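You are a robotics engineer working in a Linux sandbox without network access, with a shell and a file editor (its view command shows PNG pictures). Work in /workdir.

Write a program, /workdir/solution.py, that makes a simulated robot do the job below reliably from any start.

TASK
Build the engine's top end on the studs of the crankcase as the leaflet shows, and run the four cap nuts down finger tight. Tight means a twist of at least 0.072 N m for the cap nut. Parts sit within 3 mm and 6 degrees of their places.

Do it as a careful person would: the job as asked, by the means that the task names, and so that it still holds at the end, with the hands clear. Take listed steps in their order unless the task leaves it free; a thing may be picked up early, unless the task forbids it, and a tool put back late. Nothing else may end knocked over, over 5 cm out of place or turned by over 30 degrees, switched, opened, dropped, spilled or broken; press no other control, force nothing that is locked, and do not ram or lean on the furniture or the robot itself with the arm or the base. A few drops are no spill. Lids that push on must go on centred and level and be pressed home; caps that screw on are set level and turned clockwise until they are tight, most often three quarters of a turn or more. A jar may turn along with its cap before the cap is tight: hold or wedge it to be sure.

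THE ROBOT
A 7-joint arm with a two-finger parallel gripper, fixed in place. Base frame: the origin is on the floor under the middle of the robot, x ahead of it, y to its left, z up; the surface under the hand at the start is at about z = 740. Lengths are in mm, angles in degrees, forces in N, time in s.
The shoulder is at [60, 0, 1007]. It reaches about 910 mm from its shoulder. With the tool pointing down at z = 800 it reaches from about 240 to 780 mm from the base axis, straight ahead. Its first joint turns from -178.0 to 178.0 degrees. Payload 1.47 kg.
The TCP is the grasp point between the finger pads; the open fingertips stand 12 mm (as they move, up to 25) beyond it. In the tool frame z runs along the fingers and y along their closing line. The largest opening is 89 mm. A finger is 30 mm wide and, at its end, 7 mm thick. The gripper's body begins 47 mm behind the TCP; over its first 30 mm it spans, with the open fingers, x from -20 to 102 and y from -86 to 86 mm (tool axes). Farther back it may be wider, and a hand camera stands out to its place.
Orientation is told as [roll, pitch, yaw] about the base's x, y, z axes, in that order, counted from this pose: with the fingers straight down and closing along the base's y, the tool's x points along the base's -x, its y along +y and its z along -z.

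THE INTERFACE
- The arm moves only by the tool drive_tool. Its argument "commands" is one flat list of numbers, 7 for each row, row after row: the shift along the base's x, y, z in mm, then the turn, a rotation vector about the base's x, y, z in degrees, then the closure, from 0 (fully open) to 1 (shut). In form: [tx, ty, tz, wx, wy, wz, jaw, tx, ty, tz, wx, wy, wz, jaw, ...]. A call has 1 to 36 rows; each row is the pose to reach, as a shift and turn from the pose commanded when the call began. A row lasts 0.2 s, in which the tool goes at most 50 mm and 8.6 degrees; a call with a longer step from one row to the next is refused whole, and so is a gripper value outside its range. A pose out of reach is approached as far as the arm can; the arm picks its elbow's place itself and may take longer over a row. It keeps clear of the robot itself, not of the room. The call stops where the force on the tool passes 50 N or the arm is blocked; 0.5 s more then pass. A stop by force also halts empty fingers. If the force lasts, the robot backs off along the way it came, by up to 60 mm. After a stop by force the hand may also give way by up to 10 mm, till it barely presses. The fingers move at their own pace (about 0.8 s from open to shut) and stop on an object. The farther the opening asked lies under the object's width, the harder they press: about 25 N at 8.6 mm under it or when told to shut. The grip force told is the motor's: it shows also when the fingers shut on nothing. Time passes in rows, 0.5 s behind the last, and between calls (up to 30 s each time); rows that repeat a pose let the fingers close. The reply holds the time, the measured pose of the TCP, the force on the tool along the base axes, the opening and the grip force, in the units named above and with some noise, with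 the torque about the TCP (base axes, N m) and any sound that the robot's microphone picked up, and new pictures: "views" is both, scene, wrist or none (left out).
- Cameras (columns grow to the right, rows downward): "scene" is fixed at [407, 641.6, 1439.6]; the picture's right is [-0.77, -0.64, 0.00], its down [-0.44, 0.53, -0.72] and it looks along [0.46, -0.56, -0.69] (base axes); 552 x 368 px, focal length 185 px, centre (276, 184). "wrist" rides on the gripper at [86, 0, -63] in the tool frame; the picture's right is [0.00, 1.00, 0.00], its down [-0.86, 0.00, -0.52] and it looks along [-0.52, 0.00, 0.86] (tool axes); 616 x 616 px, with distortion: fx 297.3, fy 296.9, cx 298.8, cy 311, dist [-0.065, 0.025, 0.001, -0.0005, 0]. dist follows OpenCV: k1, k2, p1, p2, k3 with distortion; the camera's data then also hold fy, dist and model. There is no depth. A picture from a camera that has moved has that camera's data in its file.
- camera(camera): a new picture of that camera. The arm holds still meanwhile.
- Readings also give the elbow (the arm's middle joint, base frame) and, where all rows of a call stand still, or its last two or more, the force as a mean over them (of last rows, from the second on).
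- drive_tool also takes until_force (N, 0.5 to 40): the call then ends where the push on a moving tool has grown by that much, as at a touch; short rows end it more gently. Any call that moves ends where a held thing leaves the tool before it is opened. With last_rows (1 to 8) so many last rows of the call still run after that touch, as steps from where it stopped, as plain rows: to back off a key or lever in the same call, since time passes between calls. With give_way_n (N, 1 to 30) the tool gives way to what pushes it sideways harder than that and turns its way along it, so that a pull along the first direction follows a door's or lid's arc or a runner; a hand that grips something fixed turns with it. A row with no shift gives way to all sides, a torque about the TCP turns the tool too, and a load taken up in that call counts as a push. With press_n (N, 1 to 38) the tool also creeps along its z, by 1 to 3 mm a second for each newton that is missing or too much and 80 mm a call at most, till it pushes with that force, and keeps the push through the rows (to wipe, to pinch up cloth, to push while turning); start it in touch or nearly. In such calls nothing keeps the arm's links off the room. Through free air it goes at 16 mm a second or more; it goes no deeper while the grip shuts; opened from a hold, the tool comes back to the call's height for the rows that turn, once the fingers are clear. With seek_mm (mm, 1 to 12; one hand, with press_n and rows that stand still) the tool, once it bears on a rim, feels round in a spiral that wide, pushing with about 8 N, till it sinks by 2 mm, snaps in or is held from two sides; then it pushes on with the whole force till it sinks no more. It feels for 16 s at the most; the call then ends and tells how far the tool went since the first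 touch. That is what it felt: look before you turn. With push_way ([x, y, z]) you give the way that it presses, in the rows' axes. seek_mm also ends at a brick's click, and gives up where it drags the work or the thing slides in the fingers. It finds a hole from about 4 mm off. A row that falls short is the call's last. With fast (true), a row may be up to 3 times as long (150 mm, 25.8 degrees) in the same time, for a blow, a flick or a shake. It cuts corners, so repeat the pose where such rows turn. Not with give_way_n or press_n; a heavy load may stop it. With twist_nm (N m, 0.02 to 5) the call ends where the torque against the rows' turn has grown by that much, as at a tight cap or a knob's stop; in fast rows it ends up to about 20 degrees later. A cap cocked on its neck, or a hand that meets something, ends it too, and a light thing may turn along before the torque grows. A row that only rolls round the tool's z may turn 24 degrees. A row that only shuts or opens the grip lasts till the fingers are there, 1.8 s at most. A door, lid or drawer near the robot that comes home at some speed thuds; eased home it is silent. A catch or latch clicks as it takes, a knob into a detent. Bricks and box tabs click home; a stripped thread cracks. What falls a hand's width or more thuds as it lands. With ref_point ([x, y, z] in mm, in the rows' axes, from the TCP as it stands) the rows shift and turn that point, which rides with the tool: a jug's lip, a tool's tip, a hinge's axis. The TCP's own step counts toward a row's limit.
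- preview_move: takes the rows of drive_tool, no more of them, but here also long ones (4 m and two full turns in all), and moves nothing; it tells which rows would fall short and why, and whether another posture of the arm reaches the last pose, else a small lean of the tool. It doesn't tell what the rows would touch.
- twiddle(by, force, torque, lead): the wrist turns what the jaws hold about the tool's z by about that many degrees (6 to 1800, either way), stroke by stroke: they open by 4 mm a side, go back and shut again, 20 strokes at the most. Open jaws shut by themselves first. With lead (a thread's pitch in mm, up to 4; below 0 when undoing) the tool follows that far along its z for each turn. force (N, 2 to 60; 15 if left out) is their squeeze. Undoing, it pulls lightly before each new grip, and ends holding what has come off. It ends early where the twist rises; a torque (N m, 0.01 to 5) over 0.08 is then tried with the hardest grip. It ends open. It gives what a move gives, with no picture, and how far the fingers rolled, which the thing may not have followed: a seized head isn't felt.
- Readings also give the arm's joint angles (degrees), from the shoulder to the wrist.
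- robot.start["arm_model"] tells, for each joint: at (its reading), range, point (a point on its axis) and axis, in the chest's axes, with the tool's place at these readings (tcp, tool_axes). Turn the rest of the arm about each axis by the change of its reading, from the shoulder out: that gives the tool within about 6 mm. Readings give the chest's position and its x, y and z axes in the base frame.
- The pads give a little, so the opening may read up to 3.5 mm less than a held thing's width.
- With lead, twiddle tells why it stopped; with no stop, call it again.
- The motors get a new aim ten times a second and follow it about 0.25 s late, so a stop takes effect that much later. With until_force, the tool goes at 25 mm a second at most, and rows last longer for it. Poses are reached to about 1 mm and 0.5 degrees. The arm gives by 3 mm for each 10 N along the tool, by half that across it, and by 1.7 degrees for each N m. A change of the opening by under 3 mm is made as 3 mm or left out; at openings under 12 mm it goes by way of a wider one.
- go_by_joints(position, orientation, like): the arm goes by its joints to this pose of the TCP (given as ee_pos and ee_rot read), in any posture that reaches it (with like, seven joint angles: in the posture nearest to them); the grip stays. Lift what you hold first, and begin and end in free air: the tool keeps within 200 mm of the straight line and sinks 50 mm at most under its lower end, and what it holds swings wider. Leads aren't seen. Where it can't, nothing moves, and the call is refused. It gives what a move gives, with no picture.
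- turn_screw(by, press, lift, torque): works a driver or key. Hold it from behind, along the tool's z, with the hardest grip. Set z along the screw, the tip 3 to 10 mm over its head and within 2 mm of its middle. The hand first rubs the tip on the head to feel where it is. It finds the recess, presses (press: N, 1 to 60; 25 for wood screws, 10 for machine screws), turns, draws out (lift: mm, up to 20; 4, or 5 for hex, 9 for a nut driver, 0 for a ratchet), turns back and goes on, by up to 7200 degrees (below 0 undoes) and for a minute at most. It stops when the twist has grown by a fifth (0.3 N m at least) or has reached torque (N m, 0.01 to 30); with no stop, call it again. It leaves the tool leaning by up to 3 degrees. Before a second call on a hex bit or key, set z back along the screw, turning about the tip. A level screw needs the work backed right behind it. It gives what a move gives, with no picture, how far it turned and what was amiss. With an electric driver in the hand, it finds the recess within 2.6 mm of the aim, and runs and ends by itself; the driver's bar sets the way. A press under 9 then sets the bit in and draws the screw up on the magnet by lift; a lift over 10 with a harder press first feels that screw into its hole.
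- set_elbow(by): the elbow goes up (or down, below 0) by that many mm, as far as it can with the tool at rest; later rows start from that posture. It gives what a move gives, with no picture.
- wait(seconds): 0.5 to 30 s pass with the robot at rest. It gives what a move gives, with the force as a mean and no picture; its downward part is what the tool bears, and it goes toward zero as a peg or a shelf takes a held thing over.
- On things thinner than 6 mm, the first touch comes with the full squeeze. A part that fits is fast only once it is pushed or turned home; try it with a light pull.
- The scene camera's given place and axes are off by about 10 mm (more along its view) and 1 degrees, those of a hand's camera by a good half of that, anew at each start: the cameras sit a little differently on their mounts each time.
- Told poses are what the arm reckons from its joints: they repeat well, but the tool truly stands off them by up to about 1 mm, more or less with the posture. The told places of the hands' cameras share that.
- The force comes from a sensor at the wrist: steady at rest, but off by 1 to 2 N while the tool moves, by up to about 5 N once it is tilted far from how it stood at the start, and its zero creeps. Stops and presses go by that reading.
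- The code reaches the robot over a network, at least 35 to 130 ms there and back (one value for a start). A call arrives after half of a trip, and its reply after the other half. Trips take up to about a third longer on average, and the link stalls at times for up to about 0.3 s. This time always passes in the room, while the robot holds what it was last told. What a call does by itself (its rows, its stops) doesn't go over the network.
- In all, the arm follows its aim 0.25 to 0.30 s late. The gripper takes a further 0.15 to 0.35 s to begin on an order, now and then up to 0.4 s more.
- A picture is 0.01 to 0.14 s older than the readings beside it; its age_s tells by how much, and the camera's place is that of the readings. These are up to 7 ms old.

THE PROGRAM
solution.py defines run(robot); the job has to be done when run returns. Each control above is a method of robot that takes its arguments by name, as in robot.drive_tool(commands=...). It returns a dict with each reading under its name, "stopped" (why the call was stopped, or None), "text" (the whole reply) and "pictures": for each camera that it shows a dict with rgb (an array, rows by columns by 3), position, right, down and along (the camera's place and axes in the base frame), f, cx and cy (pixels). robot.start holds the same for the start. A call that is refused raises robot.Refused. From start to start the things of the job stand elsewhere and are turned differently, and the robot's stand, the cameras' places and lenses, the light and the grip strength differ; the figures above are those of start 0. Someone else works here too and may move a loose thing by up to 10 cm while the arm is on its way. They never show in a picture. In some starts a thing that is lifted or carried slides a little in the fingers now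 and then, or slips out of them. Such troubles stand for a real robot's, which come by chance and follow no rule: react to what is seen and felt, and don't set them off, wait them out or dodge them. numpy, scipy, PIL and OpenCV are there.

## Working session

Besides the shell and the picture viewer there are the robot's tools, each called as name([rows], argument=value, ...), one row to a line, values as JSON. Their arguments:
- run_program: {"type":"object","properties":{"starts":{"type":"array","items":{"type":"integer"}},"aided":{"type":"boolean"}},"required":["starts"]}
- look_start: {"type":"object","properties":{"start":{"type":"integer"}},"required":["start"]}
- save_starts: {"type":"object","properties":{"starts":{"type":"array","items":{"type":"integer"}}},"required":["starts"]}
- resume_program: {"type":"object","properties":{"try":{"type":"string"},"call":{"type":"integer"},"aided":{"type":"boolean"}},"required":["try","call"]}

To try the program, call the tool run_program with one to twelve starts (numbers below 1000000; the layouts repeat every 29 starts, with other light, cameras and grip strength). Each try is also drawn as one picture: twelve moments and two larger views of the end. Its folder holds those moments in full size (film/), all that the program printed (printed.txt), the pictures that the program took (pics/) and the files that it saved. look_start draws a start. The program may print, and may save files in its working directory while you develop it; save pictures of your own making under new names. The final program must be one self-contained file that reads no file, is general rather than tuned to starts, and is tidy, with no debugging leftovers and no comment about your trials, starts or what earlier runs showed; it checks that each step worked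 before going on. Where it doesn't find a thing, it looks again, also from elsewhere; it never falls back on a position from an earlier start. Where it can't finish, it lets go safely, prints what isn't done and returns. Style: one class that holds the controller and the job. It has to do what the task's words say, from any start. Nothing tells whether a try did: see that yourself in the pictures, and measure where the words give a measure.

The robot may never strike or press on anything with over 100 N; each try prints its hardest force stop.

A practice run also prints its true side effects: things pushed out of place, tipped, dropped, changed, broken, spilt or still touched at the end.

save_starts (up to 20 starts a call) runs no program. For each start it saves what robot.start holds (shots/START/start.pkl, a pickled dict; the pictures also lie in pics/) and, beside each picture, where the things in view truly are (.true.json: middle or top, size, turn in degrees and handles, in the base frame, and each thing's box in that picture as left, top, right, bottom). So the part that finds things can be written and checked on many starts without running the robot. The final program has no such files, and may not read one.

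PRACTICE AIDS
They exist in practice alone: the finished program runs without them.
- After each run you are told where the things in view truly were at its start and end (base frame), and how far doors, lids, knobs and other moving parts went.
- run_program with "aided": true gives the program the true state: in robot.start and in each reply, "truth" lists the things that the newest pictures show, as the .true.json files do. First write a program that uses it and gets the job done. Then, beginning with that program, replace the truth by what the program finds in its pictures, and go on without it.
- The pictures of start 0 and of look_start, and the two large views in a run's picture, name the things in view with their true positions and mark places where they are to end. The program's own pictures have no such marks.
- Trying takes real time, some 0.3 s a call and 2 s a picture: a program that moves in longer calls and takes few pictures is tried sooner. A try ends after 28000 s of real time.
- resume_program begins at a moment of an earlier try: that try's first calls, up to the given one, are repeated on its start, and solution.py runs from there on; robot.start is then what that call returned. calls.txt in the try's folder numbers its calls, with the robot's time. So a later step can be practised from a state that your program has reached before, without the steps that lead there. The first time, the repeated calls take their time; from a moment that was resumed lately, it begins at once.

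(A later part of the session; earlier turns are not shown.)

```bash
cd /workdir; cat src/57_looking.py src/60_grasps.py
```

```text
    # ------------------------------------------------------------------ looking about

    def look(self, point, distance=215.0, slant=28.0, side=None, unlike=()):
        """A picture of a point: from about that far, that slant and that side, as reach and room allow."""
        skyline, relief, options = self.skyline(), self.relief(), []
        side, spots = heading(self.aim[:3, 0]) if side is None else side, point + ring(0, 0, 4.5, -4)[::3, :3]
        for turn, tilt, farther in itertools.product(range(-180, 180, 30), range(-30, 51, 10), (0, 45, 100)):
            direction = np.sin(np.radians(tilt)) * bearing(side + turn) + np.cos(np.radians(tilt)) * UP
            cost = abs(abs(tilt) - slant) / 10 + abs(tilt - CAMERA_PITCH) / 40 + farther / 40 + abs(turn) / 100
            cost += 10 * any(angle_between(direction, view.eye[:3, 3] - point) < 35 for view in unlike)
            eye = point + (distance + farther) * direction
            cost += 7 * (1 - self.in_sight(relief, eye, spots).mean())
            options.append((cost, eye, side + turn, tilt))
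        for _, *stand in sorted(options, key=first):
            tool = self.camera_pose(*stand)
            if (joints := self.posture(tool)) is not None and self.clears(skyline, tool, joints):
                self.travel(tool)
                return self.snap()
        raise Mishap("there is no place to look from")

    def look_round(self, part, frame, count):
        """Pairs of pictures of a part from different sides; pictures are taken as they are needed."""
        point = np.r_[self.middle(part, frame)[:2], carry(frame, bulk(part))[:, 2].max()]
        views = [self.look(point)]
        for _ in range(count):
            views.append(self.look(point, unlike=views))
            yield from ([view, views[-1]] for view in views[-2:-4:-1])

    def find_stand(self):
        """Looks round for the red plate under the crankcase; its place becomes the middle of the work area."""
        self.overviews.append(self.snap())
        foot, ahead = self.shoulder * (1, 1, 0), heading(self.tool[:3, 3] - self.shoulder)
        for turns in ((-35, 0, 35), (75, -75), (-115, 115)):
            for turn in turns:
                goal = self.camera_pose(foot + 450 * bearing(ahead + turn) + (self.bench + 490) * UP, ahead + turn + 25, 8)
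                if self.swing(goal, self.solve(goal)):
                    self.overviews.append(self.snap())
            self.balance_colours(self.overviews)
            score, centre, yaw = self.spot_plate(self.overviews)
            if score > 200:
                yaw += 180 * (bearing(yaw + 90) @ (centre - foot) < 0)
                self.area = flat(*centre[:2], self.bench, yaw) @ pose((5, 0, 0))
                self.to_cells = shifted(inverse(self.area), (*AREA, self.bench))
                return
        raise Mishap("the crankcase is not in sight")

    def spot_plate(self, views):
        """The score, middle and yaw of the best match for the plate's red border."""
        grid = self.lattice(flat(*self.shoulder[:2], self.bench + 8), 800, 800, 4)
        red, count = 0.0, 1e-3
        for view in views:
            shades, seen = self.rectify(view, grid)
            tint = tint_of(shades)
            red, count = red + (seen & (tint[..., 0] > 0.8) & (tint[..., 1] < 0.35)), count + seen
        red, matches = np.minimum(1, 2 * red / count).astype(np.float32), []
        for yaw in range(0, 180, 3):
            local = np.abs(self.lattice(flat(0, 0, 0, -yaw), 140, 140, 4))
            outside = np.maximum(local[..., 0] - 93, local[..., 1] - 72)
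            score = cv2.filter2D(red, -1, np.float32(np.abs(outside + 11) < 11) - (np.abs(outside - 15.5) < 9.5))
            matches.append((score.max(), grid.reshape(-1, 3)[score.argmax()], yaw))
        return max(matches, key=first)

    def scan(self):
        """Pictures of the whole work area, from other places each time."""
        shift, views = 45 * (self.scans > 0) * bearing(137 * self.scans), []
        for index, (x, y) in enumerate([(-255, -130), (-255, 130), (-85, 130), (-85, -130),
                                        (85, -130), (85, 130), (255, 130), (255, -130)]):
            point = carry(self.area, shift + (x, y, 0))
            side = heading(point - self.shoulder) + 70 * (-1) ** (index + self.scans + 1)
            views.append(self.look(point, 385, 8, side))
        self.scans += 1
        return views

    def survey(self):
        """Finds the crankcase, trues the camera, and finds all the parts."""
        self.find_stand()
        beyond = np.arange(-AREA[1], AREA[1] + 1.0)[:, None] + np.zeros(2 * AREA[0] + 1) - 190
        self.ground = np.float32(self.bench + np.clip(beyond / np.tan(np.radians(LEAFLET_LEAN)), 0, LEAFLET_HEIGHT))
        case = Record(part=CRANKCASE, pose=shifted(self.area, DECK * UP))
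        self.things = [case]
        views = self.scan()
        self.balance_colours(views)
        middle = carry(case.pose, (0, 0, 100))
        close = [self.look(middle, side=heading(middle - self.shoulder) + turn) for turn in (-135, -45, 45, 135)]
        self.overviews += views + close
        if self.calibrate(self.overviews) < 200:
            raise Mishap("the pictures have too little in common to true the camera")
        case.pose, share = self.fit_part(close, CRANKCASE, case.pose, (6, 6, 1, 0.1, 0.1, 3), (12, 8, 5, 3, 2))
        if share < 0.4:
            raise Mishap("the crankcase's deck is not made out")
        self.engine = flat(*case.pose[:2, 3], self.bench + DECK, heading(case.pose[:3, 0]))
        self.drums = Record(part=DRUMS, pose=self.engine)
        self.things.append(self.drums)
        self.take_stock(views + close)
        return True

    def take_stock(self, views):
        """Forgets where the loose things were, and finds them in the pictures."""
        self.things = [thing for thing in self.things if self.on_engine(thing)]
        zone = Record(frame=self.area, half=SEARCHED)
        for part in (BLOCK, RACK, *CASTINGS, *GASKETS, CAMSHAFT, NUT, DOWEL):
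            count = (4 if part in (NUT, DOWEL) else 1) - sum(thing.part is part for thing in self.things)
            if count:
                self.things += self.detect(views, part, zone, count)
        self.chart_clutter(self.overviews + views)

    def on_engine(self, thing):
        return thing.pose[2, 3] > self.bench + DECK - 15

    def locate(self, thing):
        """Measures a thing from close by, and once more if it turns up off the place that was looked at."""
        part = thing.part
        for _ in range(3):
            middle = self.middle(part, thing.pose)
            self.doubtful.append(middle)
            zone = Record(frame=flat(*middle[:2], self.bench), half=[np.abs(bulk(part)).max() + 25] * 2)
            finds = (self.detect(views, part, zone, anew=thing) for views in self.look_round(part, thing.pose, 2))
            if not (found := next(filter(None, finds), None)):
                break
            thing.pose = found[0].pose
            self.doubtful.pop()
            if np.linalg.norm(self.middle(part, thing.pose) - middle) < 15:
                return
        raise Mishap(f"the {part.name} is not where it was seen")

    def confirm(self, thing):
        """A last look from between the fingers, if the thing can be seen from there."""
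        view, relief, middle = self.snap(), self.relief([thing]), self.middle(thing.part, thing.pose)
        if self.showing([view], middle - 5 * UP, relief):
            seen = self.weigh([view], thing.part, thing.pose, relief)
            if seen.score < 0.5 * thing.part.least or np.linalg.norm((self.middle(thing.part, seen.pose) - middle)[:2]) > 5:
                raise Mishap(f"the {thing.part.name} has been moved")

    def examine(self, part, seat):
        """The pose of a part that is on its seat or has stuck over it; None if the pictures show none."""
        for views in self.look_round(part, seat, 4):
            score, frame = self.find_fitted(views, part, seat)
            if score > part.least:
                return frame
        return None

    def sits(self, thing, seat):
        off = self.middle(thing.part, thing.pose) - self.middle(thing.part, seat)
        return np.hypot(*off[:2]) < 3 and abs(off[2]) < 2.3 and angle_between(thing.pose[:3, 2], seat[:3, 2]) < 4.5

    # ------------------------------------------------------------------ ways to take a thing

    @staticmethod
    def pinch(point, rotation, on_pad, opening, hold, cost, squeeze=0.0, roll=0.0, skew=0.0):
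        """A grasp that puts a spot of the pads, given as (x, distance from the tips), at a point.

        A part that is taken with the hand rolled or skewed comes square to the pads as they shut.
        The hand may stay higher by `spare`, and the pads will still cover the point.
        """
        x, depth = on_pad
        askew = spin(skew * UP) @ rotation @ spin((roll, 0, 0))
        down = -askew[2]
        spare = min((depth - 1) / down[2], (13 - x * np.sign(down[0])) / (abs(down[0]) + 1e-6))
        spot = pose((-x, 0, depth + hold / 2 * abs(down[1]) - tip_reach(hold)))
        return Record(tool=pose(point, askew) @ spot, square=pose(point, rotation) @ spot, spare=max(spare, 0.0),
                      opening=opening, hold=hold, widths=(hold, min(hold + 9, FULL_OPEN)), squeeze=squeeze, cost=cost,
                      exact=not (roll or skew))

    def grasps(self, thing):
        """All the ways to take a thing, with what speaks against each as its cost."""
        if thing.part.tint:
            return self.gasket_grasps(thing)
        if thing.part in CASTINGS:
            return itertools.chain(self.casting_grasps(thing), self.boss_grasps(thing) if thing.part is COVER else ())
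        if thing.part is CAMSHAFT:
            return self.camshaft_grasps(thing)
        if lying(thing.pose):
            return self.lying_grasps(thing)
        return itertools.chain(self.standing_grasps(thing), self.corner_grasps(thing) if self.tucked(thing) else ())

    def tucked(self, thing):
        """Whether a small thing is in one of the corners under the crankcase's round ends."""
        return thing.part in (DOWEL, NUT) and bool(self.drum_gap(carry(thing.pose, bulk(thing.part))) < 28)

    def gasket_grasps(self, thing):
        """Grasps across the whole gasket, or across the strip at its end; the pads' lower corners hold it."""
        frame, strip = thing.pose, 13 if thing.part is FIRE_GASKET else 10
        for side, lean in itertools.product((0, 180), (0, 20, 35, 39, -20, -35, -45, -52)):
            corner = carry(frame, bearing(side) * 27 * np.sign(lean) - 4.5 * UP if lean else (-5, 0, -4.5))
            on_pad, cost = (15 * np.sign(lean), 0), abs(lean) / 30
            yield self.pinch(corner, frame[:3, :3] @ attitude(side, lean), on_pad, 84, 74, cost, 71)
            if lean:
                yield self.pinch(carry(frame, (38.3 - strip / 2, 0, -5)), frame[:3, :3] @ attitude(side + 90, lean),
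                                 on_pad, strip + 10, strip, cost + 3, strip - 4)

    def casting_grasps(self, thing):
        """Grasps of the cover's body, or of a side wall of the barrel or the head."""
        part, frame = thing.part, thing.pose
        x, y, opening, hold = {BARREL: (0, 33, 37, 26), HEAD: (-6, 32.3, 38, 27), COVER: (-2, 0, 58, 44)}[part]
        leans = (0, 10, -10, 20, -20) + (30, -30, 38, -40) * (part is COVER or bool(self.on_engine(thing)))
        for side, wall, lean, roll in itertools.product((0, 180), (1, -1), leans, (0, 8, 15) + (22,) * (part is COVER)):
            depth = 17 - 15 * np.sin(np.radians(abs(lean))) - hold / 2 * np.sin(np.radians(roll))
            key = np.clip(depth / 2, 3, 7)
            if y or roll or wall > 0:
                yield self.pinch(carry(frame, (x, wall * y, -key)), frame[:3, :3] @ attitude(side, lean),
                                 (lean / 6, max(depth - key, 2) + abs(lean) / 10), opening, hold,
                                 side / 360 + abs(lean) / 7 + roll / 2.5, roll=roll * wall * (1 if side else -1))

    def boss_grasps(self, thing):
        """Grasps of one of the cover's bosses, from outside."""
        for (x, y), way, lean, roll in itertools.product(STUDS, (1, -1), (0, 15, 28), (0, 10, -10)):
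            corner = carry(thing.pose, (x, 23.5 * np.sign(y), 30 * np.sin(np.radians(lean)) - 21 if lean else -15))
            yield self.pinch(corner, thing.pose[:3, :3] @ attitude(90 * way * np.sign(y), way * lean), (-15 * way, 0),
                             27, 16, 7 + x / 28 + lean / 7 + abs(roll) / 2.5, roll=roll)

    def camshaft_grasps(self, thing):
        """Grasps end to end, by the lobes, or by the inner bearing."""
        axis = thing.pose[:3, 2]
        level = spin((0, 0, heading(axis))) @ spin((0, angle_between(axis, UP) - 90, 0))
        for side, lean in itertools.product((0, 180), (0, 15, -15, 30, -30, -45)):
            for x, roll in itertools.product((0, 8, -8), (0, 6, -6)):
                yield self.pinch(carry(thing.pose, (0, 0, -1)), level @ attitude(side + 90, lean), (x, 3), FULL_OPEN, 80,
                                 abs(lean) / 10 + abs(x) / 6 + abs(roll) / 3, roll=roll)
            for (along, hold, cost), roll in itertools.product(((9, 21, 4), (-9, 26, 6)), range(-30, 31, 10)):
                for opening in (hold + 10, hold + 6):
                    yield self.pinch(carry(thing.pose, (0, 0, along)), level @ attitude(side, lean, roll), (0, 6), opening,
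                                     hold, cost + side / 360 + abs(lean) / 10 + abs(roll) / 7 + (hold + 10 - opening) / 3)

    def standing_grasps(self, thing):
        """Grasps of a dowel or nut that stands on either end."""
        part, upright = thing.part, thing.pose[2, 2] > 0
        foot = carry(thing.pose, (0, 0, 0 if upright else part.height))
        key, reach, hold = (11.5, 8, 10) if part is DOWEL else (7.5, 4, 13) if upright else (14, 5, 15.5)
        for side, lean, x, roll, play in itertools.product(range(0, 360, 15), (0, 12, -12, 24, -24, 30, -30, 36, -40, -50, -60),
                                                           (0, 6, -6, 11, -11), (0, 12, -12, 24, -24), (13, 7)):
            if x * lean > -150 and (play < 10 or not roll):
                yield self.pinch(foot + key * UP, attitude(side, lean), (x, reach * np.cos(np.radians(lean))),
                                 hold + play + abs(roll) / 6, hold,
                                 abs(lean) / 20 + abs(x) / 15 + abs(roll) / 5 + (13 - play) / 4, roll=roll)

    def corner_grasps(self, thing):
        """Grasps of a standing dowel or nut with no more than a corner of the pads past its axis."""
        part, upright = thing.part, thing.pose[2, 2] > 0
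        foot = carry(thing.pose, (0, 0, 0 if upright else part.height))
        key, hold = (11.5, 10) if part is DOWEL else (6.5, 13) if upright else (12, 15.5)
        corner = heading(self.engine[:3, :2] @ np.sign(carry(inverse(self.engine), foot)[:2]))
        for side, end, lean, roll, past, play in itertools.product(corner + np.arange(-44, 45, 4), (1, -1), range(0, 25, 4),
                                                                   range(-10, 11, 5), (3, 5), (6, 4)):
            grasp = self.pinch(foot + key * UP - past * bearing(side), attitude(side + 90 - 90 * end, end * lean),
                               (-15 * end, 0), hold + play + round(abs(roll) / 10), hold,
                               14 - 1.5 * past - play / 2 + abs(roll) / 4, roll=roll)
            grasp.spare, grasp.exact = 2.5, False
            yield grasp

    def lying_grasps(self, thing):
        """Grasps of a dowel or nut on its side: across its axis, or end to end."""
        part, radius = thing.part, thing.part.profile[0, 1]
        middle, axis = self.middle(part, thing.pose), heading(thing.pose[:3, 2])
        cloud = carry(thing.pose, bulk(part))
        for turn, skew in itertools.product((0, 180, 90, 270), (0, 15, -15, 30, -30, 45, -45)):
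            hold = part.height if turn % 180 else 2 * radius
            point = middle if turn % 180 or part is DOWEL else carry(thing.pose, (0, 0, 2))
            closing = bearing(axis + turn + skew + 90)
            spread = (cloud - point) @ closing
            point = point + closing * (spread.min() + spread.max()) / 2
            for lean, x, roll, play in itertools.product((0, 15, -15, 25, -25, 35, -35, -45, -55), (0, 6, -6, 11, -11),
                                                         (0, 10, -10), (12, 6)):
                if x * lean > -150 and (play < 10 or not roll):
                    yield self.pinch(point, attitude(axis + turn, lean), (x, min(4.0, radius - 1.5)), np.ptp(spread) + play,
                                     hold, abs(lean) / 40 + abs(x) / 15 + abs(roll) / 4 + abs(skew) / 10 + (12 - play) / 4
                                     + turn % 180 / 90, roll=roll, skew=skew)

    # ------------------------------------------------------------------ choosing a grasp

    def play(self, chart, tool, widths, level):
        """The hand's leeway while its fingers go from one opening to another."""
        return min(self.leeway(chart, tool, width, level) for width in widths)

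    def room(self, chart, tool, widths):
        """The highest level of margins that the hand keeps at a pose that is free."""
        return next((level - 1 for level in (1, 2, 3) if self.play(chart, tool, widths, level) < 0), 3)

    def reachable(self, chart, tool, width, load=None):
        """Whether the arm can come straight down to a pose, and get there from above the studs."""
        joints = self.posture(tool)
        if joints is None or self.leeway(chart, tool, width, 0, joints) < 0:
            return False
        way = self.ascent(tool, joints, CRUISE)
        return len(way) > 1 and not way[1].drawn and way[-1].tool[2, 3] >= self.bench + CRUISE and all(
            self.leeway(chart, step.tool, width, 1, step.joints, load) >= 0 for step in way if step.drawn)

    def fit_in(self, chart, thing, grasp, tucked):
        """Raises a grasp clear of what is under it, and adds to its cost; False if there is no room for it.

        The hand comes to a thing from above, or along its fingers if the thing is tucked under an overhang.
        """
        widths = grasp.opening, grasp.hold
        lift = max(0.0, 0.5 - self.play(chart, grasp.tool, widths, 0))
        if lift > grasp.spare + 0.5:
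            return False
        grasp.tool = shifted(grasp.tool, lift * UP)
        grasp.start = grasp.tool @ pose(-SLANT_IN * UP) if tucked else shifted(grasp.tool, 25 * UP)
        grasp.grip = inverse(shifted(grasp.square, lift * UP)) @ thing.pose
        if thing.part is DOWEL and grasp.grip[2, 2] > 0:
            grasp.grip = grasp.grip @ pose(DOWEL.height * UP, TOOL_DOWN)
        room = self.room(chart, grasp.tool, widths)
        for fineness in (1, 3) if tucked else ():
            clearance = min(self.case_gap(grasp.tool, width, fineness) for width in widths)
            if clearance < 0.4:
                return False
            grasp.cost += 2 * max(2 - clearance, 0)
        grasp.cost += 3 * lift / (grasp.spare + 1) + CRAMPED[room]
        grasp.cost += 4 * sum(np.all(np.less(gap(grasp.tool, tool), (12, 25))) for tool in self.failed)
        return True

    def choose(self, thing, seat, without=()):
        """The best grasp, or None. Its plan leads onto the seat or, if that is better, to a free place on the bench."""
        part, chart, sites = thing.part, self.chart([thing, *without]), self.sites(thing)
        tucked = self.tucked(thing)
        under = self.close_chart([thing, self.drums, *without]) if tucked else chart
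        queue = sorted((grasp.cost, rank, grasp, False) for rank, grasp in enumerate(self.grasps(thing)))
        plans, best, tried, floor = {}, None, 0, DETOUR * (1 + thing.relaid) * (seat is None)
        while queue and not (best and (queue[0][0] + floor >= best.cost or tried > 25)):
            _, rank, grasp, fitted = heapq.heappop(queue)
            if not fitted:
                if self.fit_in(under, thing, grasp, tucked):
                    heapq.heappush(queue, (grasp.cost, rank, grasp, True))
                continue
            if self.posture(grasp.tool) is None:
                continue
            direct = grasp.exact or part not in (DOWEL, NUT)
            key = (direct, *np.round(grasp.grip[:3, 2:] * (30, 0.7)).flat) if part in (DOWEL, NUT) else rank
            if key not in plans:
                plans[key] = self.plan(chart, thing, seat if direct else None, sites, grasp.grip, grasp.widths)
                tried += best is not None
            if plan := plans[key]:
                grasp.cost, grasp.seats = grasp.cost + plan.cost, plan.seats
                stages = [(under, grasp.tool)] + [(chart, grasp.start)] * tucked
                if (not best or grasp.cost < best.cost) and all(
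                        self.reachable(*stage, grasp.opening, carry(grasp.grip, bulk(part))) for stage in stages):
                    best = grasp
        return best

    def plan(self, chart, thing, seat, sites, grip, widths):
        """What is best done with a thing in this grip, or None; each setting down makes the next one dearer."""
        seating = None if seat is None else self.seating(chart, thing.part, seat, grip, widths)
        detour = DETOUR * (1 + thing.relaid)
        if seating and seating.cost < detour:
            return seating
        parking = self.parking(chart, thing.part, sites, grip, widths)
        if parking:
            parking.cost += detour
        return min(filter(None, (seating, parking)), key=lambda plan: plan.cost, default=None)

    def seating(self, chart, part, seat, grip, widths):
        """The best way to bring a held part down onto its seat: the part's pose there, and how far it must fall."""
        entry, least, best = self.entry_height(part, seat), DOWEL_FALL * (part is DOWEL), None
        if part is NUT and (angle_between(grip[:3, 2], -UP) > 4 or np.hypot(*grip[:2, 3]) > 2.5):
            return None
        for turn in range(0, 360, 15) if part in (DOWEL, NUT) else (0,):
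            target = seat @ flat(0, 0, 0, turn)
            above = shifted(target, entry * UP) @ inverse(grip)
            falls = [max(least, entry - self.play(chart, above, widths, level)) for level in (0, 1)]
            cost = (falls[0] - least) / (4 if part.tint else 12) + min(falls[1] - falls[0], 20) / 30
            if falls[0] > entry - 6 or best and cost >= best.cost:
                continue
            low = shifted(target, falls[0] * UP) @ inverse(grip)
            joints = self.posture(shifted(above, HOVER * UP))
            if joints is not None and (lower := self.posture(low, joints)) is not None:
                cost += abs(joints[6]) / 200
                if (not best or cost < best.cost) and self.leeway(chart, low, widths[1], 0, lower) > -0.1:
                    best = Record(seats=True, target=target, fall=falls[0], entry=entry, cost=cost)
        return best

    def entry_height(self, part, seat):
        """How far over its seat a part is when it meets the studs' tips."""
        return self.engine[2, 3] + STUD_TIP - carry(seat, bulk(part))[:, 2].min()

    def sites(self, thing):
        """A few free, level places to set a thing down; for a gasket, the free places on the rack."""
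        part, relief = thing.part, self.relief([thing])
        if part.tint:
            places = [rack.pose @ flat(0, y, part.height, yaw) @ pose((12.4, 0, 0))
                      for rack in self.things if rack.part is RACK for y in (-112, 0, 112) for yaw in (0, 180)]
            return [place for place in places if gap(place, thing.pose)[0] > 50
                    and self.lookup(relief, carry(place, bulk(part))).max() < place[2, 3] - part.height + 0.3]
        grid = self.lattice(self.area, *AREA, 4)
        heights = cv2.dilate(relief, disc(2))[::4, ::4] - self.bench
        radius = (np.linalg.norm(bulk(part)[:, :2], axis=1).max() if part.profile is None else part.height) / 4
        level = heights - cv2.erode(heights, disc(0.6 * radius + 4)) < 1
        free = cv2.dilate(heights, disc(radius + 5)) < heights + 1
        inside = cv2.erode(self.bench_top[::4, ::4], disc(radius + 6)) > 0
        inside &= np.all(np.abs(self.cells(grid) - AREA) < SEARCHED - 4 * radius - 20, -1)
        reach = np.linalg.norm((grid - self.shoulder)[..., :2], axis=-1)
        room = cv2.distanceTransform(np.uint8(heights < 30), cv2.DIST_L2, 5) * 4
        merit = 10 + np.minimum(room, 130) / 40 - np.maximum(np.abs(reach - 480) - 80, 0) / 40
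        merit += np.minimum(cv2.distanceTransform(np.uint8(level & free), cv2.DIST_L2, 5), 5) / 5
        merit -= np.linalg.norm(grid - thing.pose[:3, 3], axis=-1) / 400
        merit *= level & free & inside & (heights < 14) & (np.abs(reach - 490) < 190)
        return [pose(grid[top] + heights[top] * UP) for top in peaks(merit, 15, 1)[:4]]

    def parking(self, chart, part, sites, grip, widths):
        """The best way to set a held part down: the tool's pose, and the part's pose once it has come to rest."""
        axis, options = TOOL_DOWN @ grip[:3, 2], []
        hinge = unit(np.cross(axis, UP) + (0, 1e-6, 0))
        for rank, site in enumerate(sites):
            if part.tint:
                options.append((np.linalg.norm(site[:3, 3] - self.shoulder) / 200 - 2, site @ inverse(grip)))
                continue
            for (tilt, cost), side in itertools.product(RESTS.get(part, {0: 0}).items(), range(0, 360, 45)):
                tool = pose(rotation=spin(side * UP) @ spin(hinge * (angle_between(axis, UP) - tilt)) @ TOOL_DOWN)
                cloud = carry(tool @ grip, bulk(part))
                tool = shifted(tool, site[:3, 3] - np.r_[cloud[:, :2].mean(0), cloud[:, 2].min()])
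                options.append((cost + rank / 3, tool))
        ranked = []
        for cost, tool in options:
            drop = max(0.3, -self.play(chart, tool, widths, 1))
            if drop < (20 if part in (DOWEL, NUT) else 5):
                ranked.append((cost + drop / 8, shifted(tool, drop * UP), drop))
        for cost, tool, drop in sorted(ranked, key=first):
            if self.reachable(chart, tool, widths[1], carry(grip, bulk(part))):
                return Record(seats=False, tool=tool, rest=shifted(tool @ grip, -drop * UP), cost=cost)
        return None
```

```bash
cd /workdir; cat src/70_handling.py src/80_job.py src/45_relief.py
```

```text
    # ------------------------------------------------------------------ handling

    def grip(self, thing, grasp):
        name = thing.part.name
        self.set_width(grasp.opening)
        path = self.approach(grasp.start)
        self.failed.append(grasp.tool)
        self.lower_by_steps(path)
        if not self.on_engine(thing):
            self.confirm(thing)
        if self.close_in(grasp.tool) > 2.5:
            raise Mishap(f"something is in the fingers' way to the {name}")
        self.set_width(grasp.squeeze)
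        least = max(grasp.hold - 5, 0.7 * grasp.hold, grasp.squeeze + 1.2)
        if not least < self.width < grasp.hold + 7:
            self.set_width(grasp.opening)
            if thing not in self.built:
                self.things.remove(thing)
                self.strayed = thing.part
            raise Mishap(f"the fingers did not get the {name}")
        self.things.remove(thing)
        self.held = Record(thing=thing, grip=grasp.grip, least=least, widths=grasp.widths)

    def take(self, thing, grasp):
        self.grip(thing, grasp)
        if not (self.glide(grasp.start, 5, until_force=20) and self.rise()):
            self.let_go(self.tool @ grasp.grip)
            raise Mishap(f"the {thing.part.name} does not come free")
        self.failed.pop()

    def let_go(self, frame):
        """Opens the fingers and leaves the thing, which is taken to be at that pose."""
        held, self.held = self.held, None
        self.set_width(held.widths[1])
        held.thing.pose = frame
        self.things.append(held.thing)
        self.rise()

    def inspect(self):
        """Measures how the held thing sits in the fingers; of a slim one, too little shows."""
        held, part = self.held, self.held.thing.part
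        if part.profile is not None and self.width < 40:
            return
        view, fits = self.snap(), []
        for start in [np.zeros(3)] + [6 * bearing(angle)[[0, 2, 1]] for angle in range(0, 360, 60)]:
            frame, share = self.fit_part([view], part, self.tool @ shifted(held.grip, start), (3, 1, 3, 3, 5, 4),
                                         (10, 6, 4, 2, 2), self.tool)
            fits.append((share - 0.06 * start.any(), inverse(self.tool) @ frame))
        share, grip = max(fits, key=first)
        if share > 0.45 and (part in CASTINGS or gap(grip, held.grip)[0] > 2.5):
            held.grip = grip

    def put_down(self):
        """Sets the held thing down at a free place."""
        held, thing = self.held, self.held.thing
        plan = self.parking(self.chart(), thing.part, self.sites(thing), held.grip, held.widths)
        if plan is None:
            raise Mishap(f"there is no place to set the {thing.part.name} down")
        self.lower_by_steps(self.approach(plan.tool)[:-1])
        if self.close_in(plan.tool) > 12:
            raise Mishap(f"the place for the {thing.part.name} is not free")
        thing.relaid += 1
        self.let_go(plan.rest)

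    def put_on(self, seat):
        """Brings the held part down the studs; False if it sits in the fingers so that this can't be done."""
        held = self.held
        part, chart = held.thing.part, self.chart()
        for measured in (False, True):
            plan = self.seating(chart, part, seat, held.grip, held.widths)
            if plan is None:
                return False
            goal = plan.target @ inverse(held.grip)
            self.travel(shifted(goal, (plan.entry + HOVER) * UP))
            if not measured:
                self.inspect()
        self.settle(shifted(goal, (plan.entry + 8) * UP), 10)
        if part is NUT:
            self.start_nut(shifted(goal, plan.entry * UP))
            self.run_down(goal[2, 3])
        else:
            self.lower(goal[2, 3] + max(plan.fall + 10, plan.entry - 20), goal[2, 3] + plan.fall)
        self.let_go(seat)
        return True

    def sink(self, height, pace, force=5):
        """Takes the tool straight down to a height; False if it meets something first."""
        way = height - self.aim[2, 3]
        return way > -0.2 or self.glide(shifted(self.aim, way * UP), pace, until_force=force)

    def lower(self, entered, height):
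        """Takes the held part onto the studs, feeling for the way in if it bears on their tips, and down them."""
        for _ in range(3):
            if self.sink(entered, 2):
                break
            self.feel()
        if self.tool[2, 3] > entered + 2:
            raise Mishap(f"the {self.held.thing.part.name} does not go onto the studs")
        if any(self.sink(height + 10, 5) for _ in range(3)):
            self.sink(height, 1.5)

    def feel(self):
        self.pause(3, press_n=9, seek_mm=3, push_way=[0, 0, -1])
        self.aim = self.tool
        self.check_hold()

    def start_nut(self, entry):
        """Sets the held nut on its stud's tip."""
        self.glide(shifted(entry, -3.5 * UP), 1, until_force=4)
        if self.tool[2, 3] > entry[2, 3] - 1.2:
            self.feel()
        off = self.tool[:3, 3] - entry[:3, 3]
        if off[2] > -1.2 or np.hypot(*off[:2]) > 2.5:
            raise Mishap("the cap nut does not find its stud")

    def turn_nut(self, by):
        """Turns the nut between the fingers; returns why that stopped, if it did."""
        axis = self.aim
        stopped = self.call("twiddle", by=by, force=15, torque=NUT_TWIST * (1 if by > 0 else 2),
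                            lead=np.sign(by).item())["stopped"]
        self.aim, self.jaw = self.tool, 1 - self.width / FULL_OPEN if self.width > 17 else 1.0
        if not stopped:
            self.settle(shifted(axis, (self.tool[2, 3] - axis[2, 3]) * UP), 5)
        return stopped

    def run_down(self, height):
        """Turns the nut until it is tight, with the tool at about that height.

        A nut that binds high up is undone, and one that doesn't take is lifted off.
        """
        start = self.tool[2, 3]
        for _ in range(7):
            stopped = self.turn_nut(720)
            if self.tool[2, 3] < height - 4 or stopped and self.tool[2, 3] > height + 3.5:
                break
            if stopped and self.tight(stopped):
                return
        self.turn_nut(-min(1800, 360 * (start - self.tool[2, 3] + 1)))
        self.set_width(0)
        self.check_hold()
        raise Mishap("the cap nut does not run down")

    def tighten(self, nut, seat):
        """Turns a nut that is on its stud until it is tight."""
        chart = self.chart([nut])
        grasps = [grasp for grasp in self.standing_grasps(nut) if grasp.cost == 0
                  and self.fit_in(chart, nut, grasp, False) and self.reachable(chart, grasp.tool, grasp.opening)]
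        if not grasps:
            raise Mishap("a cap nut can't be got at")
        grasp = min(grasps, key=lambda grasp: grasp.cost + abs(self.solve(grasp.tool)[6]) / 200)
        self.grip(nut, grasp)
        self.failed.pop()
        self.run_down(grasp.tool[2, 3] + seat[2, 3] - nut.pose[2, 3])
        self.let_go(seat)

    @staticmethod
    def tight(stopped):
        twist = re.search(r"([\d.]+) N m", stopped)
        return "torque asked for" in stopped or bool(twist) and float(twist[1]) > 0.8 * NUT_TWIST

    # ------------------------------------------------------------------ the job

    def loose(self):
        return [thing for thing in self.things if thing not in self.built and thing.part not in FIXTURES]

    def select(self, part, seat):
        """The thing of a kind that is easiest to bring to a seat; first of all one that is on the engine."""
        things = [thing for thing in self.loose() if thing.part is part]
        if not things:
            raise Mishap(f"no {part.name} is in sight")

        def trouble(thing):
            grasp = self.choose(thing, seat)
            return not self.on_engine(thing), grasp.cost - 3 * thing.relaid if grasp else np.inf

        return min(things, key=trouble) if len(things) > 1 else things[0]

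    def riders(self, thing):
        """The loose things that lie on a gasket."""
        def rides(other):
            cloud = carry(inverse(thing.pose) @ other.pose, bulk(other.part))
            over = (np.abs(cloud[:, 0] + 12.4) < 53) & (np.abs(cloud[:, 1]) < 39)
            return other.part.profile is not None and over.any() and cloud[:, 2].mean() > -1

        return [other for other in self.loose() if thing.part.tint and rides(other)]

    def hindrance(self, thing, seat, spared):
        """The loose thing that keeps the hand from another, if there is one."""
        near = sorted((other for other in self.loose() if other not in spared and gap(thing.pose, other.pose)[0] < 200),
                      key=lambda other: gap(thing.pose, other.pose)[0])
        if near and self.choose(thing, seat, near):
            return next(other for count, other in enumerate(near, 1) if self.choose(thing, seat, near[:count]))
        return None

    def move(self, thing, seat=None, spared=()):
        """One move toward bringing a thing onto a seat or, with none, to a free place. True if it was put on the seat."""
        if not self.on_engine(thing):
            self.locate(thing)
        riders, spared = self.riders(thing), (thing, *spared)
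        grasp = None if riders else self.choose(thing, seat)
        if self.tucked(thing) and not (grasp and grasp.cost < AWKWARD) and (plan := self.rolling(thing)):
            self.roll_out(thing, *plan)
        elif grasp:
            self.take(thing, grasp)
            if grasp.seats and self.put_on(seat):
                return True
            self.put_down()
        elif other := riders[0] if riders else self.hindrance(thing, seat, spared):
            self.move(other, None, spared)
        else:
            self.drag(thing)
        return False

    def shut_in(self, thing):
        """Whether the stack will make a thing hard to get at by the time that it is needed."""
        if self.tucked(thing):
            return True
        turn = max(index for index, (part, _) in enumerate(STACK) if part is thing.part)
        stack = [Record(part=part, pose=self.engine @ seat) for part, seat in STACK[:turn] if part in CASTINGS]
        if not stack or thing.relaid or gap(thing.pose, self.engine)[0] > 400:
            return False
        present, costs = self.things, []
        for standing in ([], stack):
            self.things = [other for other in present if other.part in FIXTURES] + standing
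            grasp = self.choose(thing, None if thing.part.profile is not None else self.engine @ STACK[turn][1])
            costs.append(grasp.cost if grasp else np.inf)
        self.things = present
        return costs[1] >= costs[0] + 3

    def tidy(self):
        """Moves a thing that would be shut in; True if there is none."""
        thing = next(filter(self.shut_in, self.loose()), None)
        if thing:
            self.move(thing)
        return thing is None

    def missing(self, part):
        return sum(kind is part for kind, _ in STACK) - sum(thing.part is part for thing in self.things)

    def advance(self, part, seat):
        """Moves one thing: a part onto its seat, or what must be moved first. True once the part sits."""
        if self.strayed is part and self.missing(part) and (frame := self.examine(part, seat)) is not None:
            self.things.append(Record(part=part, pose=frame, relaid=0))
        self.strayed = None
        thing = self.select(part, seat)
        if part is NUT and np.linalg.norm(thing.pose[:2, 3] - seat[:2, 3]) < 3 and self.on_engine(thing):
            self.tighten(thing, seat)
        elif not self.sits(thing, seat):
            stuck = part.profile is None and self.on_engine(thing)
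            if not (stuck and self.coax(thing, seat) or self.move(thing, seat)):
                return False
        frame = self.examine(part, seat)
        thing.pose = seat if frame is None else frame
        if not self.sits(thing, seat):
            print(f"the {part.name} has stuck over its seat; trying again")
            return False
        thing.pose = seat
        self.built.append(thing)
        return True

    def free_hand(self):
        if self.held and not self.glide(shifted(self.aim, 12 * UP), 3, until_force=20):
            self.let_go(self.tool @ self.held.grip)
        self.rise()
        if self.held:
            self.put_down()

    def recover(self):
        """Gets the hand free and empty, and looks everything over again."""
        try:
            self.free_hand()
        finally:
            self.take_stock(self.scan())

    def persist(self, step, remedy, tries):
        """Repeats a step until it returns True, with the remedy after each mishap."""
        upset = None
        for _ in range(tries):
            try:
                if upset:
                    remedy()
                upset = None
                if step():
                    return
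            except Mishap as mishap:
                upset = mishap
                print(f"{mishap}; trying again")
        raise Mishap(str(upset or "the part does not come to sit"))

    def install(self, part, seat):
        self.persist(lambda: self.advance(part, seat), self.recover, 14)

    def recheck_nuts(self):
        """Goes over the nuts once more, as each may have been eased by those that came after it."""
        for nut in self.built[-4:]:
            seat = nut.pose
            self.persist(lambda: self.tighten(nut, seat) or True, self.free_hand, 3)

    def work(self):
        try:
            self.persist(self.survey, lambda: None, 3)
            try:
                self.persist(self.tidy, self.recover, 14)
            except Mishap:
                self.recover()
            for part, seat in STACK:
                self.install(part, self.engine @ seat)
            self.recheck_nuts()
            print("The top end is built and its four cap nuts are tight.")
        except Mishap as mishap:
            left = ", ".join(part.name for part, _ in STACK[len(self.built):])
            print(f"Stopped: {mishap}. " + (f"Not fitted: {left}." if left else "The cap nuts are not all checked."))
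            if self.engine is not None:
                with contextlib.suppress(Mishap):
                    self.free_hand()


def run(robot):
    cv2.setNumThreads(1)
    TopEndBuilder(robot).work()

    # ------------------------------------------------------------------ the relief of the bench

    def cells(self, points):
        """Column and row in the relief, which has a cell for each square millimetre."""
        return carry(self.to_cells, points)[..., :2]

    def lookup(self, relief, points):
        cells = np.clip(np.round(self.cells(points)).astype(int), 0, 2 * AREA)
        return relief[cells[..., 1], cells[..., 0]]

    def headroom(self, relief, frame, points):
        """The least height over the relief of points that are given in a frame."""
        frame = np.float32(self.to_cells @ frame)
        column, row, z = frame[:3, :3] @ points.T + frame[:3, 3:]
        cells = cv2.remap(relief, column[None], row[None], cv2.INTER_NEAREST, borderMode=cv2.BORDER_REPLICATE)
        return float((z - cells[0]).min())

    def relief(self, without=()):
        """The height of whatever stands at each place."""
        heights = self.ground.copy()
        for thing in self.things:
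            if thing in without:
                continue
            for solid in thing.part.solids:
                clouds = [carry(thing.pose, cloud) for cloud in solid]
                outlines = [cv2.convexHull(np.round(16 * self.cells(cloud)).astype(np.int32)) for cloud in clouds]
                left, low, width, height = np.array(cv2.boundingRect(outlines[0])) // 16 + (0, 0, 2, 2)
                patch = heights[max(low, 0):max(low + height, 0), max(left, 0):max(left + width, 0)]
                if patch.size:
                    outlines = [outline - 16 * np.int32([max(left, 0), max(low, 0)]) for outline in outlines]
                    top = cv2.fillPoly(np.zeros_like(patch), outlines, clouds[0][:, 2].max(), shift=4)
                    np.maximum(patch, top, out=patch)
        return heights

    def in_sight(self, relief, eye, points):
        """Whether nothing in the relief stands between the eye and each point."""
        rays = points[..., None, :] + np.arange(12, 200, 8.0)[:, None] * unit(eye - points)[..., None, :]
        return np.all(self.lookup(relief, rays) < rays[..., 2], -1)

    def chart_clutter(self, views):
        """Enters all that is neither bare bench nor a known thing: the leaflets, far off, and low clutter."""
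        grid = self.lattice(self.area, *AREA, 4)
        bare = np.zeros(grid.shape[:2], np.uint8)
        for view in views:
            shades, seen = self.rectify(view, grid)
            tint = tint_of(shades)
            bare += seen & (tint[..., 0] < 0.5 * tint[..., 1] - 0.13)
        bare = cv2.morphologyEx((bare > 1).astype(np.uint8), cv2.MORPH_OPEN, disc(1))
        wide = cv2.morphologyEx(bare, cv2.MORPH_OPEN, disc(3))
        top = cv2.fillConvexPoly(np.zeros_like(bare), cv2.convexHull(cv2.findNonZero(wide)), 1)
        self.ground[:] = self.bench
        known = cv2.dilate((self.lookup(self.relief(), grid) > self.bench).astype(np.uint8), disc(3))
        clutter = cv2.morphologyEx(top * (1 - bare) * (1 - known), cv2.MORPH_OPEN, disc(2))
        far = cv2.morphologyEx((1 - bare) * (1 - known), cv2.MORPH_OPEN, disc(8))
        far[:(AREA[1] + 150) // 4] = 0
        slope = np.cumsum(np.maximum.accumulate(far, 0), 0) * 4 / np.tan(np.radians(LEAFLET_LEAN))
        heights = np.maximum(22.0 * clutter, np.minimum(slope, LEAFLET_HEIGHT))
        self.ground[:] = self.bench + cv2.resize(heights, self.ground.shape[::-1], interpolation=cv2.INTER_NEAREST)
        self.bench_top = cv2.resize(top, self.ground.shape[::-1], interpolation=cv2.INTER_NEAREST)

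    def chart(self, without=()):
        """The relief, widened by each of the margins."""
        layers = [self.relief(without)]
        for growth in np.diff(MARGINS, prepend=0):
            layers.append(cv2.dilate(layers[-1], disc(growth)))
        return layers[1:]

    def close_chart(self, without):
        """A chart for tight places: its first layer has no margin."""
        return [self.relief(without)] + self.chart(without)

    def leeway(self, chart, tool, width, level, joints=None, load=None):
        """How far the hand could sink before it comes too near to anything; wider margins at a higher level."""
        fingers, body = hand_points(round(width))
        groups = [(tool, fingers, level, 0.5), (tool, body, level + 1, MARGINS[level + 1])]
        if load is not None:
            groups.append((tool, np.float32(load), level + 1, 0.0))
        if joints is not None:
            _, points, axes = self.forward(joints)
            hub = carry(tool, [(0, 0, z) for z in (-175, -210, -245, -280)])
            balls = np.vstack([hub, (hub[1] + points[5]) / 2, points[5] - FOREARM @ axes[4:6]])
            groups.append((pose(), np.float32(balls[:, None] + 42 * BOWL).reshape(-1, 3), max(level + 1, 2), 6.0))
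        return min(self.headroom(chart[layer], frame, points) - under for frame, points, layer, under in groups)

    def drum_gap(self, points):
        """How near points come to the crankcase's round ends, which overhang its plate."""
        x, y, z = carry(inverse(self.engine), points).T
        return min(np.maximum(np.hypot(y, z - DRUM_AXIS) - radius, np.maximum(left - x, x - right)).min()
                   for left, right, radius in DRUM_SIZES)

    def case_gap(self, tool, width, fineness=3):
        """How near the hand comes to any part of the crankcase; below zero, how deep it is in it."""
        points = carry(tool, np.vstack(hand_points(round(width), fineness)))
        x, y, z = (carry(inverse(self.engine), points) + DECK * UP).T
        gaps = [np.max([left - x, x - right, np.abs(y) - half, z - top], 0) for left, right, half, top in CASE_BLOCKS]
        gaps += [np.maximum(np.hypot(x - a, y - b) - radius, z - top) for a, b, radius, top in CASE_POSTS]
        return min(np.min(gaps), self.drum_gap(points))
```

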